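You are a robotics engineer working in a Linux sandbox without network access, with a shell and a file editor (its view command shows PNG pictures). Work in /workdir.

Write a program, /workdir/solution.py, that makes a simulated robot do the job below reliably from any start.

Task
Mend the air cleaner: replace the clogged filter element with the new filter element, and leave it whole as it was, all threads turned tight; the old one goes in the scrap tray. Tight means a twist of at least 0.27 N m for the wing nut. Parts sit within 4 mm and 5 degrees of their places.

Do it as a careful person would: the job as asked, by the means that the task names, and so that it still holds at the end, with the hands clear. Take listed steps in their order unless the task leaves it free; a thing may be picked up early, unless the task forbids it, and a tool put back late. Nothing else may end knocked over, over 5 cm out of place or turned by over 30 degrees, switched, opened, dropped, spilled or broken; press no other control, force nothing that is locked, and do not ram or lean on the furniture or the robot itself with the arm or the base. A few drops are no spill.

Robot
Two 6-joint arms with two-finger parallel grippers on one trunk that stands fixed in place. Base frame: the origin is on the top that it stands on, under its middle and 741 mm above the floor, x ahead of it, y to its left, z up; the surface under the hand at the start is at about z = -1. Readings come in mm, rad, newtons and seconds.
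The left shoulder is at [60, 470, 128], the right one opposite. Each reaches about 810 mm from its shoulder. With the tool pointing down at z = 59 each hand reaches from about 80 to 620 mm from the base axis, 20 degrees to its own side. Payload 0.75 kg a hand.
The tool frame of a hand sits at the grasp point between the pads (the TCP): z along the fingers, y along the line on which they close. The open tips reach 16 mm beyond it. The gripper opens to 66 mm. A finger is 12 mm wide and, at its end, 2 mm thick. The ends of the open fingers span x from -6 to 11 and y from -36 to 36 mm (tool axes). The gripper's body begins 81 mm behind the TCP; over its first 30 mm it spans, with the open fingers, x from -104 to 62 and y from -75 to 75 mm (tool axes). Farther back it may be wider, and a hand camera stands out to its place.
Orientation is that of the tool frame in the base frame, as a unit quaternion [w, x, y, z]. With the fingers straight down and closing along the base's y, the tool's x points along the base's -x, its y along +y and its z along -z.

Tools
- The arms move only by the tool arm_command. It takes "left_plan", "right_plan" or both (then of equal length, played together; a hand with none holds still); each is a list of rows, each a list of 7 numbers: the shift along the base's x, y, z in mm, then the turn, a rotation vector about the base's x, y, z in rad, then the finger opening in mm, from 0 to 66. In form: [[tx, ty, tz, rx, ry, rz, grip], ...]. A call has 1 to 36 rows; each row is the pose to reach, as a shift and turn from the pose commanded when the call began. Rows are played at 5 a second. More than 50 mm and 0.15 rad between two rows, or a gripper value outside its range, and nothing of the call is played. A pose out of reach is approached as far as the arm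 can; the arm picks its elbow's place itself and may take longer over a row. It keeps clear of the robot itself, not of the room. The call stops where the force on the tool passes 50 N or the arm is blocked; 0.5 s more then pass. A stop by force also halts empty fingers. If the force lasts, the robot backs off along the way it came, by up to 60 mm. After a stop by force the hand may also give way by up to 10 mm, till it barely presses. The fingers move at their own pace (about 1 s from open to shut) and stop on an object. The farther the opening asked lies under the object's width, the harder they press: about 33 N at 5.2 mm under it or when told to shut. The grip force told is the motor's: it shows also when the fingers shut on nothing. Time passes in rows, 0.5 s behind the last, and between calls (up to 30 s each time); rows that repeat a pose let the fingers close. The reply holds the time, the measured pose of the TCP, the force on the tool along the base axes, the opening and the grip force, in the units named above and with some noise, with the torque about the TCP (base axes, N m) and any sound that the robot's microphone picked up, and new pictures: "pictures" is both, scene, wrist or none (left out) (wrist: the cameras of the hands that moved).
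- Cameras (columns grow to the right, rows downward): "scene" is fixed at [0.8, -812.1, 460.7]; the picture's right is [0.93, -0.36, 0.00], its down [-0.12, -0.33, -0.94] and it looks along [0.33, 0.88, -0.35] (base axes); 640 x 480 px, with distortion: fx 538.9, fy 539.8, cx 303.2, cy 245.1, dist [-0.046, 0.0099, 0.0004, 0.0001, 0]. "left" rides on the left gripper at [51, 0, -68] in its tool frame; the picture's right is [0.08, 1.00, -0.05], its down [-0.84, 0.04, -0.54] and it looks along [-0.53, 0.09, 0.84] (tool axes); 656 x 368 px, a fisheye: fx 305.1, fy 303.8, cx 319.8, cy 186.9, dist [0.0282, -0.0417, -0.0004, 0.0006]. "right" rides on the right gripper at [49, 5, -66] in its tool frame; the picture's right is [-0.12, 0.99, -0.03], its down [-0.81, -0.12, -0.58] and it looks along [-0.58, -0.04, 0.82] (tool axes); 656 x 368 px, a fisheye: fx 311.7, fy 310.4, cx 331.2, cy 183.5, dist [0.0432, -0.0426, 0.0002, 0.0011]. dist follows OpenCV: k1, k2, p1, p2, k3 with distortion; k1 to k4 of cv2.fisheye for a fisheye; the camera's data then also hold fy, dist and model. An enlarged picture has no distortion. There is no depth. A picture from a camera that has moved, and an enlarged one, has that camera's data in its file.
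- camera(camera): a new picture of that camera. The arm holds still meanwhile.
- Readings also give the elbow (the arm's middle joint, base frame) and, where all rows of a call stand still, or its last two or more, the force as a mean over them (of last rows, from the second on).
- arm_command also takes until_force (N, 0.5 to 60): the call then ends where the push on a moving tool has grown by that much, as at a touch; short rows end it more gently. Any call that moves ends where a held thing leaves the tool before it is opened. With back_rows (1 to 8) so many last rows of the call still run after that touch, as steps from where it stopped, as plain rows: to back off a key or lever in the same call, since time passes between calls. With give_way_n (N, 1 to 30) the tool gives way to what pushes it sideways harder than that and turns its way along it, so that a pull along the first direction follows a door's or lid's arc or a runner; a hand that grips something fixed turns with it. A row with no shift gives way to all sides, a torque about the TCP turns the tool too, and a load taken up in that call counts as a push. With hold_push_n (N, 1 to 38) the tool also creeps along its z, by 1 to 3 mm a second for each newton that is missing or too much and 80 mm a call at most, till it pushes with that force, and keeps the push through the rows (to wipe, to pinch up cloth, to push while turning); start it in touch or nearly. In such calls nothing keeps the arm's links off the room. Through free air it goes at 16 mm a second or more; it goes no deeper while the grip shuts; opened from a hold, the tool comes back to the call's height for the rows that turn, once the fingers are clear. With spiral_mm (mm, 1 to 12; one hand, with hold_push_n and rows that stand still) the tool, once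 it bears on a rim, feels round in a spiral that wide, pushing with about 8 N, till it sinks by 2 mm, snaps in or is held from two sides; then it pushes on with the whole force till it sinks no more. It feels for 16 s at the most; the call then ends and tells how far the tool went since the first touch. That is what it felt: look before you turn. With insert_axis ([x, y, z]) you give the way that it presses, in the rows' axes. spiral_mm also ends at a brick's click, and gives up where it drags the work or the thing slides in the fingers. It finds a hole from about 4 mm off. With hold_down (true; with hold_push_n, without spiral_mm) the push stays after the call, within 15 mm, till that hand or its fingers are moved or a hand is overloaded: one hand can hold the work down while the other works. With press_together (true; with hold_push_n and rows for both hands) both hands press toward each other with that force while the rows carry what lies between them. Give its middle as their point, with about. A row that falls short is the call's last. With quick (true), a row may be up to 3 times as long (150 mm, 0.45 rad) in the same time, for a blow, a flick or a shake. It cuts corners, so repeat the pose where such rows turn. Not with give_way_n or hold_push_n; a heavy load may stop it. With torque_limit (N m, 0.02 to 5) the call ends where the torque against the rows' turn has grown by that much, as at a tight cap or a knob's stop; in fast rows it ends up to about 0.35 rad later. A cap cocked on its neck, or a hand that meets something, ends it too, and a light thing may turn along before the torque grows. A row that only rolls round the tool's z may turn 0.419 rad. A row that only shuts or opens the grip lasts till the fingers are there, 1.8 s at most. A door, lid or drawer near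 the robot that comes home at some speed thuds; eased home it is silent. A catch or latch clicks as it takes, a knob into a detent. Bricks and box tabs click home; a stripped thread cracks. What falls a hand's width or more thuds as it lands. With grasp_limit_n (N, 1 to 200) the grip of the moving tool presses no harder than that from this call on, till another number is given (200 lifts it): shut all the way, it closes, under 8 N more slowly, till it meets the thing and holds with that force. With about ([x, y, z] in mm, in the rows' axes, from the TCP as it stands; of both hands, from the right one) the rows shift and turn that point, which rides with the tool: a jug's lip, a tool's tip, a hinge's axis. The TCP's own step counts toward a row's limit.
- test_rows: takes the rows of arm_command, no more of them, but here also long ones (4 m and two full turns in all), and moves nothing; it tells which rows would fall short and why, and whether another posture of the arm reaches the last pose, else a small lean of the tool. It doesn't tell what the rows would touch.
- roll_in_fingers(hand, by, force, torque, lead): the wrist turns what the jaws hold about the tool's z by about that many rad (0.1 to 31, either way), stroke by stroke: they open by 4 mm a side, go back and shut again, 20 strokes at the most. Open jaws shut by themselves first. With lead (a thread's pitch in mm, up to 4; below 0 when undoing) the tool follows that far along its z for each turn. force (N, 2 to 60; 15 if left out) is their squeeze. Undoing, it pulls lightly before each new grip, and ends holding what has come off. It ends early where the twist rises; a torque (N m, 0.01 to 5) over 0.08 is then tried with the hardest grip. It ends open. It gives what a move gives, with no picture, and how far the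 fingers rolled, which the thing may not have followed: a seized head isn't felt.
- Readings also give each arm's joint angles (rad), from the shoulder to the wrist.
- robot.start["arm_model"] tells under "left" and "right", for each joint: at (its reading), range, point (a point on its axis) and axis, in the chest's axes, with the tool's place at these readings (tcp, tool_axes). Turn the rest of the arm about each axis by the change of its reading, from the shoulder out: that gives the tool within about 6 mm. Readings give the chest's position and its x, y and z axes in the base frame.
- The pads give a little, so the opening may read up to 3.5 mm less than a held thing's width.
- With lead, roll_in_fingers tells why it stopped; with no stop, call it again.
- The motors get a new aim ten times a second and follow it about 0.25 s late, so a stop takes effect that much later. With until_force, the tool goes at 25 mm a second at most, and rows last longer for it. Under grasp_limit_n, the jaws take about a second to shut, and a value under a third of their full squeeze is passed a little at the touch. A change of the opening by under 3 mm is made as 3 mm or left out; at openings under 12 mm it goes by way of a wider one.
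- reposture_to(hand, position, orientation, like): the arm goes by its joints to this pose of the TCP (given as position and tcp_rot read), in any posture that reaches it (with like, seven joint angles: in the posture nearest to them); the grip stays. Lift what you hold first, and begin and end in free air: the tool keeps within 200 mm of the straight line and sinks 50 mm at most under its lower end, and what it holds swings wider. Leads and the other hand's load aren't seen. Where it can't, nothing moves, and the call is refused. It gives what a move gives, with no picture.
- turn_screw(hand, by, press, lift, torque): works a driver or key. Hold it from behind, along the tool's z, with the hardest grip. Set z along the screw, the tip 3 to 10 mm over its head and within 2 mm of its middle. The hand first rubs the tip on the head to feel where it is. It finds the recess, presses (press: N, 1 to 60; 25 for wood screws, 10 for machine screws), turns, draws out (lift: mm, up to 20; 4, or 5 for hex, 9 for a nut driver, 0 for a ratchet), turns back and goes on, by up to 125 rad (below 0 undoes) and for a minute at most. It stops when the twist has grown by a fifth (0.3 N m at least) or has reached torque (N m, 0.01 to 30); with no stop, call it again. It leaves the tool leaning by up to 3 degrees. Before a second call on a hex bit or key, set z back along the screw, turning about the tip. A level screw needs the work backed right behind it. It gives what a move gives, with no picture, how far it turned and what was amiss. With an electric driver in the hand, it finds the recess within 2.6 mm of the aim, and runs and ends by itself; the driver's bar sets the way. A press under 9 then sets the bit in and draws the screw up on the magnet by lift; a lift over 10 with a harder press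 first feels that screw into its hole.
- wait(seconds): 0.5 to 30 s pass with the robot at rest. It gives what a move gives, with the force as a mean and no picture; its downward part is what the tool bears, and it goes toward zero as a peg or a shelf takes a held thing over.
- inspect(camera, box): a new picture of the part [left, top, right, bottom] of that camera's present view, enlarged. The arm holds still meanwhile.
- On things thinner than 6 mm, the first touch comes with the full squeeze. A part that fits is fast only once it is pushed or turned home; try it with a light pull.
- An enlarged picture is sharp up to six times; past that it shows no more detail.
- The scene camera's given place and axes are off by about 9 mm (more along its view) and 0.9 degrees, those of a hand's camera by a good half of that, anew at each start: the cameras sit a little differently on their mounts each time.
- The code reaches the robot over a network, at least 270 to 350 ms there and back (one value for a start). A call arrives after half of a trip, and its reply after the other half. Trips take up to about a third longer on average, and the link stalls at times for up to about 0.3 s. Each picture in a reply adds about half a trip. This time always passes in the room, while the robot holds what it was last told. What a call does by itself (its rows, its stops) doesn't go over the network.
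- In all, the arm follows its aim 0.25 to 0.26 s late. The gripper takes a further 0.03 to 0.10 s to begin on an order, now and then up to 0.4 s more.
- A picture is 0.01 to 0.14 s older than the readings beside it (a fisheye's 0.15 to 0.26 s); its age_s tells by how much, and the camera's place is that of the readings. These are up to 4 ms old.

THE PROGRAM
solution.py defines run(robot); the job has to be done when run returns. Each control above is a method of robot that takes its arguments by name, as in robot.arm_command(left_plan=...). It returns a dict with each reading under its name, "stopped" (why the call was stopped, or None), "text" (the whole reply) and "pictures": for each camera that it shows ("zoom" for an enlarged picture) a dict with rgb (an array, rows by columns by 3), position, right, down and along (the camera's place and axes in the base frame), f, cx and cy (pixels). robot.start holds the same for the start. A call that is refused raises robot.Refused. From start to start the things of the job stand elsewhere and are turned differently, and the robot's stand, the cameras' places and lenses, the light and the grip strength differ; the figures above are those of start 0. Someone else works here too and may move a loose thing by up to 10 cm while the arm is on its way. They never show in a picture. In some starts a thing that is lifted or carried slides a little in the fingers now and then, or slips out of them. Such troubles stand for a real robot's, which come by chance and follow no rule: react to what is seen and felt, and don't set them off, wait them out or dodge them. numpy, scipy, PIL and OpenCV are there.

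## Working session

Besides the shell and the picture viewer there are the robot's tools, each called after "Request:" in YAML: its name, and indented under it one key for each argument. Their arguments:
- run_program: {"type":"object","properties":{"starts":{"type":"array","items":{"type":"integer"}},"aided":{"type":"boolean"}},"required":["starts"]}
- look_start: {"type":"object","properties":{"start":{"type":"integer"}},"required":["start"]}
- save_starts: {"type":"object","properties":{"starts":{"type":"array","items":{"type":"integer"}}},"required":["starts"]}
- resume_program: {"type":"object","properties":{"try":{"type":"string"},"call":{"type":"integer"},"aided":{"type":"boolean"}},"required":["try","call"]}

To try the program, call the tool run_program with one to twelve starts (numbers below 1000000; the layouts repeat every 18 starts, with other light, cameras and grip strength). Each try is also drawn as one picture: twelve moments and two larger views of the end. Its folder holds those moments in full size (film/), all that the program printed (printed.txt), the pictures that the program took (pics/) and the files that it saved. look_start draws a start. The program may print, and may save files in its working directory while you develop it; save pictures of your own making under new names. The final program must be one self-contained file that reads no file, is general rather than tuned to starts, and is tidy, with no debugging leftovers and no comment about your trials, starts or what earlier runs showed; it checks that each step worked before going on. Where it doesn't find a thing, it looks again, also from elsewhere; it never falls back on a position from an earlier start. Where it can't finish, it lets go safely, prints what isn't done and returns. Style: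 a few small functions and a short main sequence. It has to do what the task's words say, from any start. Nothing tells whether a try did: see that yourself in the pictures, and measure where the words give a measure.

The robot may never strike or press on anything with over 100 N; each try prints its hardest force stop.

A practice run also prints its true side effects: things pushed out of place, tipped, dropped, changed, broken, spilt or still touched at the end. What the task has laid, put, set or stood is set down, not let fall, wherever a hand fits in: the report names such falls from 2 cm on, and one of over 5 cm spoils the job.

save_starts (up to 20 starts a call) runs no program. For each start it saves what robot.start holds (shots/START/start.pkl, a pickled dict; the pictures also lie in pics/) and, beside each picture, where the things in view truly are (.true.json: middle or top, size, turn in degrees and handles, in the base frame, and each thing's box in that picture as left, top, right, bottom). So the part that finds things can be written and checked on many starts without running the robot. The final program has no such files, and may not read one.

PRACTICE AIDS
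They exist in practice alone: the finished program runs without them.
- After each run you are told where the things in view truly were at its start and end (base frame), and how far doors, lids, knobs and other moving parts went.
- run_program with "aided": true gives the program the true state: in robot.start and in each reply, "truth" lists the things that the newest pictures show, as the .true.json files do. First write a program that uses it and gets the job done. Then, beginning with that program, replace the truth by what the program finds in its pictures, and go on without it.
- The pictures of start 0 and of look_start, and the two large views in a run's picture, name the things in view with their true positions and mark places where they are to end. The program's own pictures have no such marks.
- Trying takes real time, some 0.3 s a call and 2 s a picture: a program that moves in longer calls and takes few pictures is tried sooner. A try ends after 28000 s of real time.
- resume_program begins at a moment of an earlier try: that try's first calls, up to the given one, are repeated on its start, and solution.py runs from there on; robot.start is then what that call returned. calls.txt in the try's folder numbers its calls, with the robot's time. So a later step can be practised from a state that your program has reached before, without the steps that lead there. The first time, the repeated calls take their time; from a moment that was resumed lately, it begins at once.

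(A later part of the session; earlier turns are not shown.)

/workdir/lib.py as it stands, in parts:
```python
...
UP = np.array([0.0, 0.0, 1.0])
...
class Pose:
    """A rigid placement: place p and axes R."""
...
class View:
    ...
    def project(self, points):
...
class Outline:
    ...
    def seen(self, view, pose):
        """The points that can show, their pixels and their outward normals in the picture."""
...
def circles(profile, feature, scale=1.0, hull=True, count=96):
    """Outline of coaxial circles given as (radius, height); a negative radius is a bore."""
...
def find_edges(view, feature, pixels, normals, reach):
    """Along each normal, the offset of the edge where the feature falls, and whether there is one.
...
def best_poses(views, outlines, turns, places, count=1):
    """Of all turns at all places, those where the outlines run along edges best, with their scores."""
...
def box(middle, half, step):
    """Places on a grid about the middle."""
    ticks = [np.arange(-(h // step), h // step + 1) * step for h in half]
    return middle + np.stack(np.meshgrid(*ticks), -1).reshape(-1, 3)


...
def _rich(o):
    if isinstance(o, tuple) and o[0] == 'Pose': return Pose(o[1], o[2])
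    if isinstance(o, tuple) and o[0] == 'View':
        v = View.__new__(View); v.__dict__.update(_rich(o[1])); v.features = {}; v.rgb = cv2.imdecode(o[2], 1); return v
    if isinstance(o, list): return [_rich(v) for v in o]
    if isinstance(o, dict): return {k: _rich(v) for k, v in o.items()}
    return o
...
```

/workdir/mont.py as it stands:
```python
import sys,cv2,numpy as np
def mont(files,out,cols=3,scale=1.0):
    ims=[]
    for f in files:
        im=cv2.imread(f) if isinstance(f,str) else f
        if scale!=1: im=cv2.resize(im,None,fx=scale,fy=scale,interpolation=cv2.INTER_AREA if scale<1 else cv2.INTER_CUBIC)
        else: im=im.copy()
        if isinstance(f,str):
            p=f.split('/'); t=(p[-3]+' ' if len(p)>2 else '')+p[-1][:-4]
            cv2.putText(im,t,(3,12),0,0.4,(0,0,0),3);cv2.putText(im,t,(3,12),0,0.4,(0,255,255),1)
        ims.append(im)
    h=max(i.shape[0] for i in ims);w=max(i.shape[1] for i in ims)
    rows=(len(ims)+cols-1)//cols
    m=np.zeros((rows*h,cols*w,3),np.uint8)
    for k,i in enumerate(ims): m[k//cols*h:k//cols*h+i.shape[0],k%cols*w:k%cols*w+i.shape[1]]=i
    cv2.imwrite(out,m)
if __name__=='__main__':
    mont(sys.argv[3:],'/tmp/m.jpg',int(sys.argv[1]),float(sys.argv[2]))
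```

```bash
cd /workdir && grep -v miss runs/013_start13/log.txt | cut -c1-150; python3 mont.py 6 0.4 runs/013_start13/dbg/*.jpg
```

```text
#132 c187 t358   lower 5 -0.21 [-3.2, -2.9, 3.7]
#133 c188 t360   lower 2 -0.12 [0.2, -0.1, 3.8]
#134 c189 t361   lower -1 0.37 [2.4, 2.3, 5.2]
#135 c190 t362   lower -4 2.48 [2.0, 0.7, 11.9]
#136 c191 t364   lower -7 5.4 [-3.7, -2.6, 15.9]
#137 c196 t371 nut
#138 c198 t375 nut
#139 c200 t380 nutfar
#140 c202 t384 nutfar
   truth wing nut [325.0, -290.0, 1.0] yaw 34.0 tilt 0 [-9.0, 12.0]
#141 c206 t393 washer_seat
#142 c208 t398 washer_seat
#145 c213 t407 grip washer 0.0 27.0
#146 c214 t407 washer_gripped
   truth sealing washer [271.0, -44.0, 142.0] yaw -106.0 tilt 0 [137.0, 147.0]
#147 c217 t413 washer_held 27.0 [ 0.73 -0.2  -0.09 -0.03  0.01  0.  ]
   truth sealing washer [271.0, -44.0, 252.0] yaw -106.0 tilt 1 [247.0, 258.0]
#149 c221 t423   lower 5 0.23 [1.4, -0.2, 6.0]
#150 c222 t424   lower 2 0.32 [1.1, 2.2, 5.1]
#151 c223 t426   lower -1 0.41 [2.4, 2.2, 5.2]
#152 c224 t427   lower -4 1.7 [-4.7, -2.9, 18.3]
#153 c225 t429   lower -7 4.11 [-11.3, -2.6, 26.3]
#154 c231 t437 washer_table
#155 c233 t442 washer_table
   truth sealing washer [262.0, -401.0, -5.0] yaw -151.0 tilt 0 [-9.0, 0.0]
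#156 c236 t451 lid_seat
#157 c238 t455 lid_seat
#164 c247 t469 grip lid 0.0 48.8
#165 c248 t469 lid_gripped
   truth air cleaner lid [270.0, -44.0, 124.0] yaw -100.0 tilt 0 [109.0, 138.0]
#166 c251 t475 lid_held 48.8 [ 2.71 -0.49  3.84 -0.   -0.   -0.01]
   truth air cleaner lid [268.0, -44.0, 231.0] yaw -100.0 tilt 1 [214.0, 247.0]
#169 c256 t488   lower 5 0.58 [1.0, -0.9, 7.4]
#170 c257 t489   lower 2 1.03 [1.6, 0.4, 7.2]
#171 c258 t490   lower -1 0.82 [1.5, -0.3, 6.1]
#172 c259 t492   lower -4 0.84 [2.9, -0.7, 6.2]
#173 c260 t493   lower -7 3.37 [4.4, -2.0, 14.8]
#174 c261 t495   lower -10 6.11 [1.0, 0.5, 18.4]
#175 c266 t502 lid_table
#176 c268 t507 lid_table
   truth air cleaner lid [330.0, -522.0, 5.0] yaw -172.0 tilt 0 [-9.0, 19.0]
#177 c270 t513 clogged_seat
#178 c272 t517 clogged_seat
#180 c277 t526 grip clogged 0.0 16.6
#181 c278 t526 clogged_gripped
   truth clogged filter element [272.0, -44.0, 94.0] yaw -101.0 tilt 0 [72.0, 116.0]
#182 c281 t531 clogged_held 16.6 [ 2.79 -3.15  1.87  0.24  0.14 -0.  ]
   truth clogged filter element [273.0, -45.0, 200.0] yaw -102.0 tilt 16 [154.0, 247.0]
#184 c286 t542   lower 5 0.44 [3.0, -2.1, 5.6]
#185 c287 t543   lower 2 0.04 [0.9, -2.7, 5.3]
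#186 c288 t544   lower -1 -0.07 [1.0, -1.0, 5.2]
#187 c289 t545   lower -4 2.73 [0.3, -1.1, 15.5]
#188 c290 t547   lower -7 5.73 [-0.2, -0.3, 22.2]
#189 c297 t558 clogged_table
#190 c299 t563 clogged_table
   truth clogged filter element [196.0, 152.0, 13.0] yaw -100.0 tilt 0 [-9.0, 35.0]
#191 c303 t572 new
#192 c305 t576 new
#193 c308 t583 pan
#194 c310 t588 pan
#195 c314 t601 stud
#196 c316 t606 stud
#197 c319 t612 tray
#198 c321 t616 tray
```

View /tmp/m.jpg

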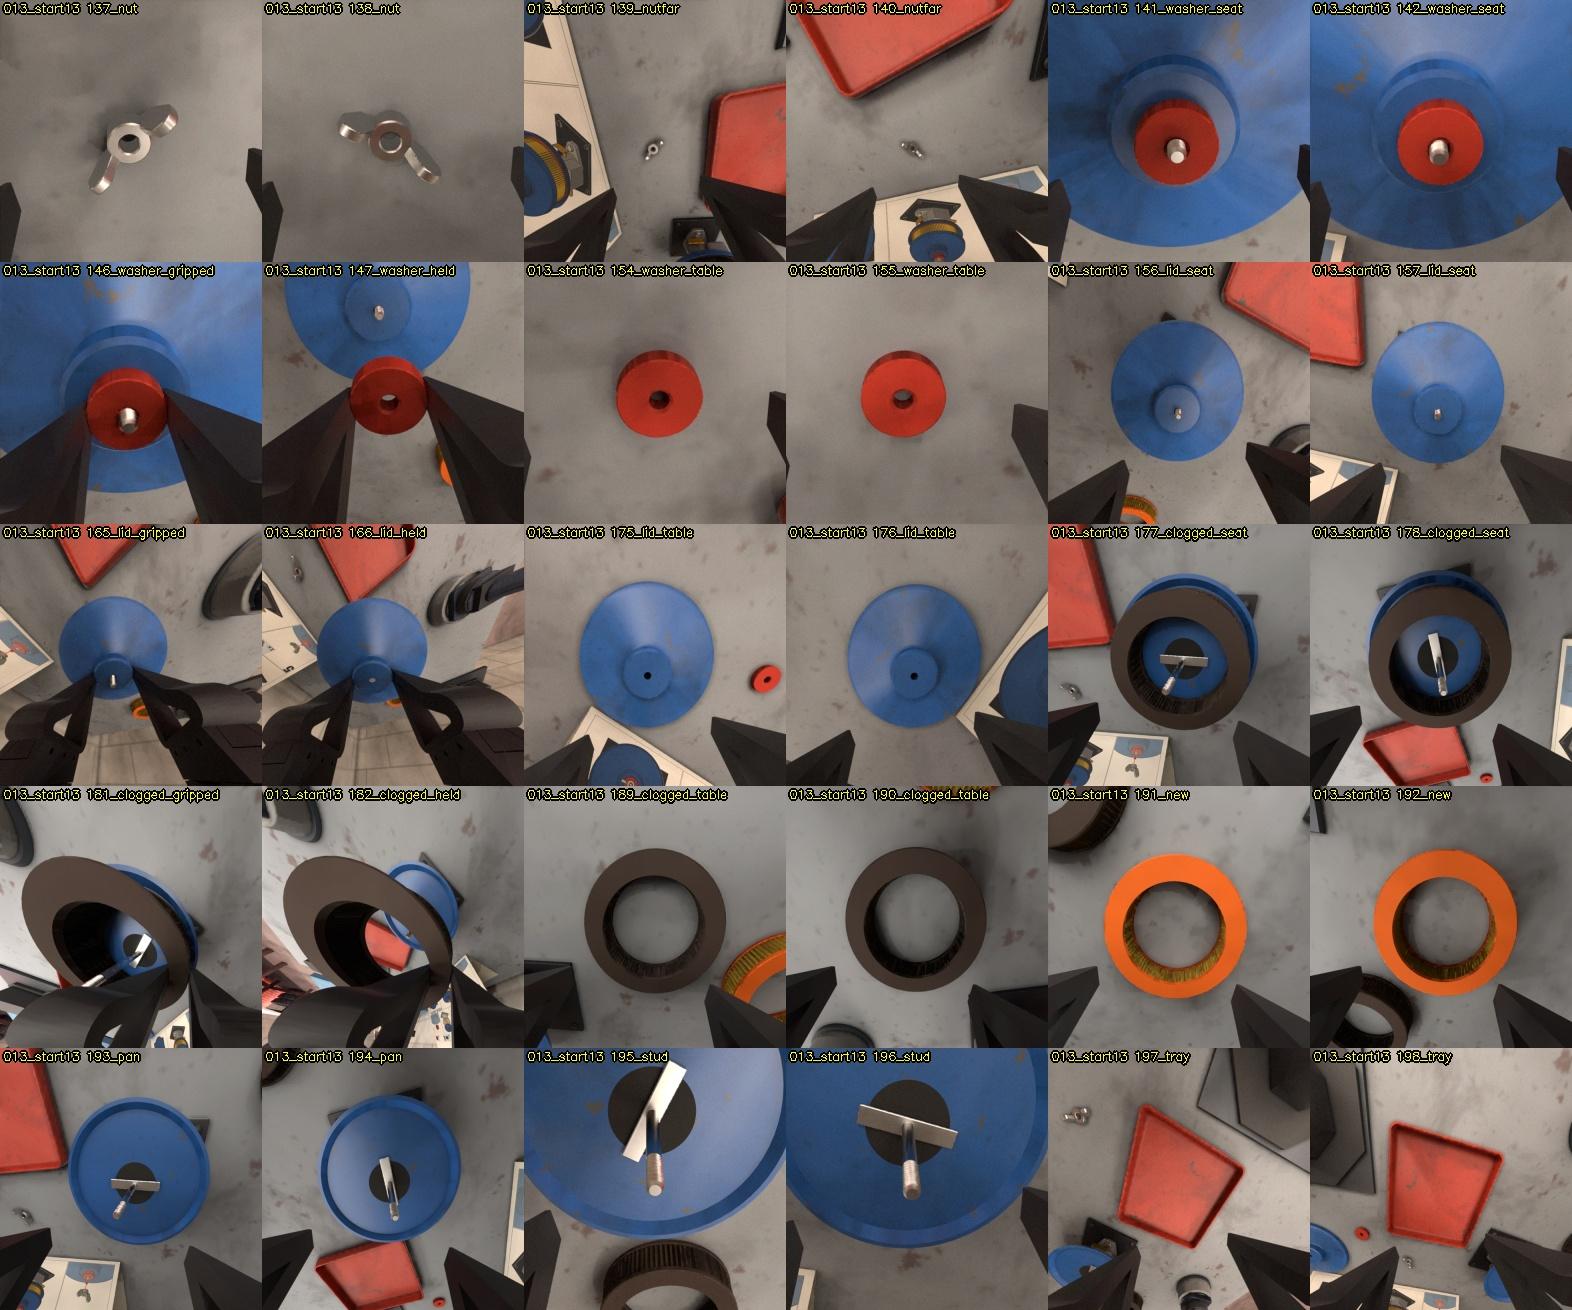

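```bash
cd /workdir; cat > t1.py <<'E'
from lib import *
from lib import _rich
import pickle, mont, glob
def load(pat,run='013_start13'):
    D=[_rich(pickle.load(open(f,'rb'))) for f in sorted(glob.glob(f'runs/{run}/dbg/*_{pat}.pkl'))]
    return [d['data']['view'] for d in D],D[0]['cell']
def circ(V,p,r,dr=4,dz=5,dxy=7,st=1.):
    best=(-1,)
    for rr in np.arange(r-dr,r+dr+.01,st):
        (g,sc),=best_poses(V,[circles([(rr,0)],None,1,False,40)],[np.eye(3)],box(np.array(p,float),(dxy,dxy,dz),st))
        if sc>best[0]: best=(sc,g.p,rr)
    x=np.r_[best[1],best[2]]
    for reach in (5,3,2):
        obs=[]
        for v in V:
            P,u,n=circles([(x[3],0)],None,1,False).seen(v,Pose(x[:3])); o,f=find_edges(v,None,u,n,reach); obs.append((v,P[f]/x[3],(u+n*o[:,None])[f],n[f]))
        r_=least_squares(lambda x:np.hstack([((v.project(x[:3]+P*x[3])-u)*n).sum(1) for v,P,u,n in obs]),x,loss='cauchy',f_scale=.5); x=r_.x
    return x,(abs(r_.fun)<1).sum()/192
V,c=load('stud'); s=c['scale']; top=c['top']; tab=top[2]-119.7*s; print(s,top,tab)
def rep(name,p,r,**k):
    x,m=circ(load(name)[0],p,r*s,**k); print(name,'xy',x[:2],'z/top %.2f z/table %.2f r %.2f match %.2f'%((x[2]-top[2])/s,(x[2]-tab)/s,x[3]/s,m)); return x[:3]
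rep('stud',top+14.5*s*UP,1.8,dr=.6,dxy=.9,dz=3,st=.3)
rep('washer_seat',top+14.5*s*UP,1.8,dr=.6,dxy=.9,dz=3,st=.3)
rep('washer_seat',top+8*s*UP,12,dr=.6,dxy=.9,dz=2,st=.3)
rep('washer_seat',top,18.5,dr=.6,dxy=.9,dz=1,st=.3)
rep('washer_seat',top-2*UP,20,dr=.6,dxy=.9,dz=1,st=.3)
p=rep('washer_table',[270,-400,tab+7],12,dr=.5,dxy=3,dz=3,st=.5)
rep('washer_table',p,3.2,dr=1,dxy=.6,dz=2,st=.3)
p=rep('lid_table',[330,-520,tab],61,dr=1,dxy=4)
rep('lid_table',p+24*s*UP,3.2,dr=1,dxy=1,dz=3,st=.5)
rep('clogged_seat',top-17.5*s*UP,54,dr=2,dxy=2); rep('clogged_seat',top-17.5*s*UP,39,dr=3,dxy=2)
p=rep('new',[293,293,tab+36*s],54,dr=1); rep('new',p,38,dr=3,dxy=1)
rep('pan',top-45*s*UP,62,dr=1,dxy=2,dz=2); rep('pan',top-53*s*UP,56,dr=3,dxy=2,dz=3)
E
python3 t1.py; python3 - <<'E'
import json,glob
for s in range(18):
    T={}
    for f in glob.glob(f'/workdir/shots/{s}/**/*.true.json',recursive=True):
        j=json.load(open(f)); 
        for t in (j if isinstance(j,list) else j.get('things',[])): T[t['name']]=t
    print(s,*[(k.split()[-1],[int(a) for a in T[k]['centre'][:2]],int(T[k]['yaw']),[int(a) for a in T[k]['size']]) for k in ('air cleaner lid','new filter element','scrap tray','air cleaner leaflet') if k in T])
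E
```

```text
1.2200129851904555 [275.13 -45.09 139.53] -6.502629992876479
stud xy [275.34 -45.17] z/top 14.21 z/table 133.91 r 1.73 match 0.65
washer_seat xy [275.05 -45.1 ] z/top 13.90 z/table 133.60 r 1.76 match 0.64
washer_seat xy [274.78 -44.44] z/top 7.87 z/table 127.57 r 12.06 match 0.60
washer_seat xy [275.66 -44.73] z/top 0.60 z/table 120.30 r 18.54 match 0.59
washer_seat xy [275.86 -44.85] z/top -1.55 z/table 118.15 r 20.07 match 0.44
washer_table xy [ 266.7 -400.3] z/top -113.57 z/table 6.13 r 12.12 match 0.96
washer_table xy [ 266.68 -400.3 ] z/top -113.96 z/table 5.74 r 2.89 match 0.99
lid_table xy [ 333.21 -521.22] z/top -114.50 z/table 5.20 r 60.29 match 0.60
lid_table xy [ 332.91 -521.38] z/top -97.14 z/table 22.56 r 2.91 match 0.95
clogged_seat xy [275.52 -45.87] z/top -18.48 z/table 101.22 r 54.63 match 0.84
clogged_seat xy [275.54 -45.85] z/top -17.64 z/table 102.06 r 39.85 match 0.80
new xy [295.68 292.77] z/top -83.99 z/table 35.71 r 53.83 match 0.90
new xy [296.02 292.97] z/top -89.01 z/table 30.69 r 39.51 match 0.74
pan xy [275.58 -45.39] z/top -45.50 z/table 74.20 r 62.30 match 1.00
pan xy [275.58 -45.34] z/top -52.31 z/table 67.39 r 55.37 match 0.94
0 ('lid', [359, -46], -101, [130, 130, 25]) ('element', [195, -300], 165, [115, 115, 39]) ('tray', [385, 304], -114, [180, 180, 33]) ('leaflet', [596, -249], -103, [426, 195, 269])
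1 ('lid', [371, -53], -89, [132, 132, 25]) ('element', [400, -213], 64, [117, 117, 39]) ('tray', [343, 283], -88, [180, 180, 30]) ('leaflet', [641, -190], -91, [453, 208, 286])
2 ('lid', [340, 51], -89, [146, 146, 28]) ('element', [267, -240], 62, [129, 129, 44]) ('tray', [316, 375], -75, [169, 169, 30]) ('leaflet', [564, -210], -82, [436, 200, 275])
3 ('lid', [382, 19], -84, [140, 140, 27]) ('element', [259, -286], 173, [124, 124, 42]) ('tray', [322, 361], -77, [173, 173, 30])
4 ('lid', [338, -73], -95, [152, 152, 29]) ('element', [282, -337], -145, [134, 134, 45]) ('tray', [319, 241], -92, [181, 181, 30]) ('leaflet', [595, -200], -95, [432, 198, 273])
5 ('lid', [399, 26], -94, [140, 140, 27]) ('element', [361, -309], -83, [124, 124, 42]) ('tray', [387, 379], -90, [167, 167, 34]) ('leaflet', [641, -74], -84, [415, 190, 262])
6 ('lid', [351, 28], -95, [130, 130, 25]) ('element', [313, -379], -151, [115, 115, 39]) ('tray', [340, 348], -99, [194, 194, 33]) ('leaflet', [616, -149], -88, [396, 182, 250])
7 ('lid', [384, -88], -91, [150, 150, 29]) ('element', [373, -368], -1, [133, 133, 45]) ('tray', [372, 229], -97, [173, 173, 31])
8 ('lid', [318, 5], -97, [137, 137, 26]) ('element', [294, -240], -176, [121, 121, 41]) ('tray', [337, 314], -103, [173, 173, 35]) ('leaflet', [616, -151], -98, [448, 206, 283])
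9 ('lid', [359, 12], -78, [149, 149, 29]) ('element', [359, -443], -131, [132, 132, 45]) ('tray', [274, 328], -81, [189, 189, 33])
10 ('lid', [277, -77], -83, [145, 145, 28]) ('element', [227, -280], -167, [129, 129, 43]) ('tray', [214, 250], -84, [191, 191, 33]) ('leaflet', [535, -262], -87, [426, 195, 269])
11 ('lid', [313, 20], -95, [145, 145, 28]) ('element', [235, -315], 39, [128, 128, 43]) ('tray', [327, 346], -84, [192, 192, 31]) ('leaflet', [571, -217], -94, [422, 194, 267])
12 ('lid', [296, -101], -97, [131, 131, 25]) ('element', [324, -290], 177, [116, 116, 39]) ('tray', [314, 219], -102, [184, 184, 30]) ('leaflet', [519, -423], -109, [410, 188, 259])
13 ('lid', [271, -44], -101, [148, 148, 28]) ('element', [291, 294], -26, [131, 131, 44]) ('tray', [155, -241], -94, [179, 179, 31]) ('leaflet', [500, -346], -100, [439, 201, 277])
14 ('lid', [384, -79], -90, [150, 150, 29]) ('element', [333, -396], -103, [133, 133, 45]) ('tray', [363, 249], -83, [191, 191, 30]) ('leaflet', [654, -264], -111, [390, 179, 246])
15 ('lid', [255, -48], -87, [143, 143, 28]) ('element', [136, -234], 109, [127, 127, 43]) ('tray', [229, 266], -100, [190, 190, 32]) ('leaflet', [488, -353], -93, [434, 199, 274])
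16 ('lid', [313, -126], -101, [149, 149, 29]) ('element', [215, -268], -7, [132, 132, 45]) ('tray', [359, 216], -113, [185, 185, 32]) ('leaflet', [537, -349], -113, [398, 183, 251])
17 ('lid', [328, -98], -99, [150, 150, 29]) ('element', [138, -307], 85, [133, 133, 45]) ('tray', [354, 252], -101, [188, 188, 32]) ('leaflet', [501, -402], -106, [391, 179, 247])
```

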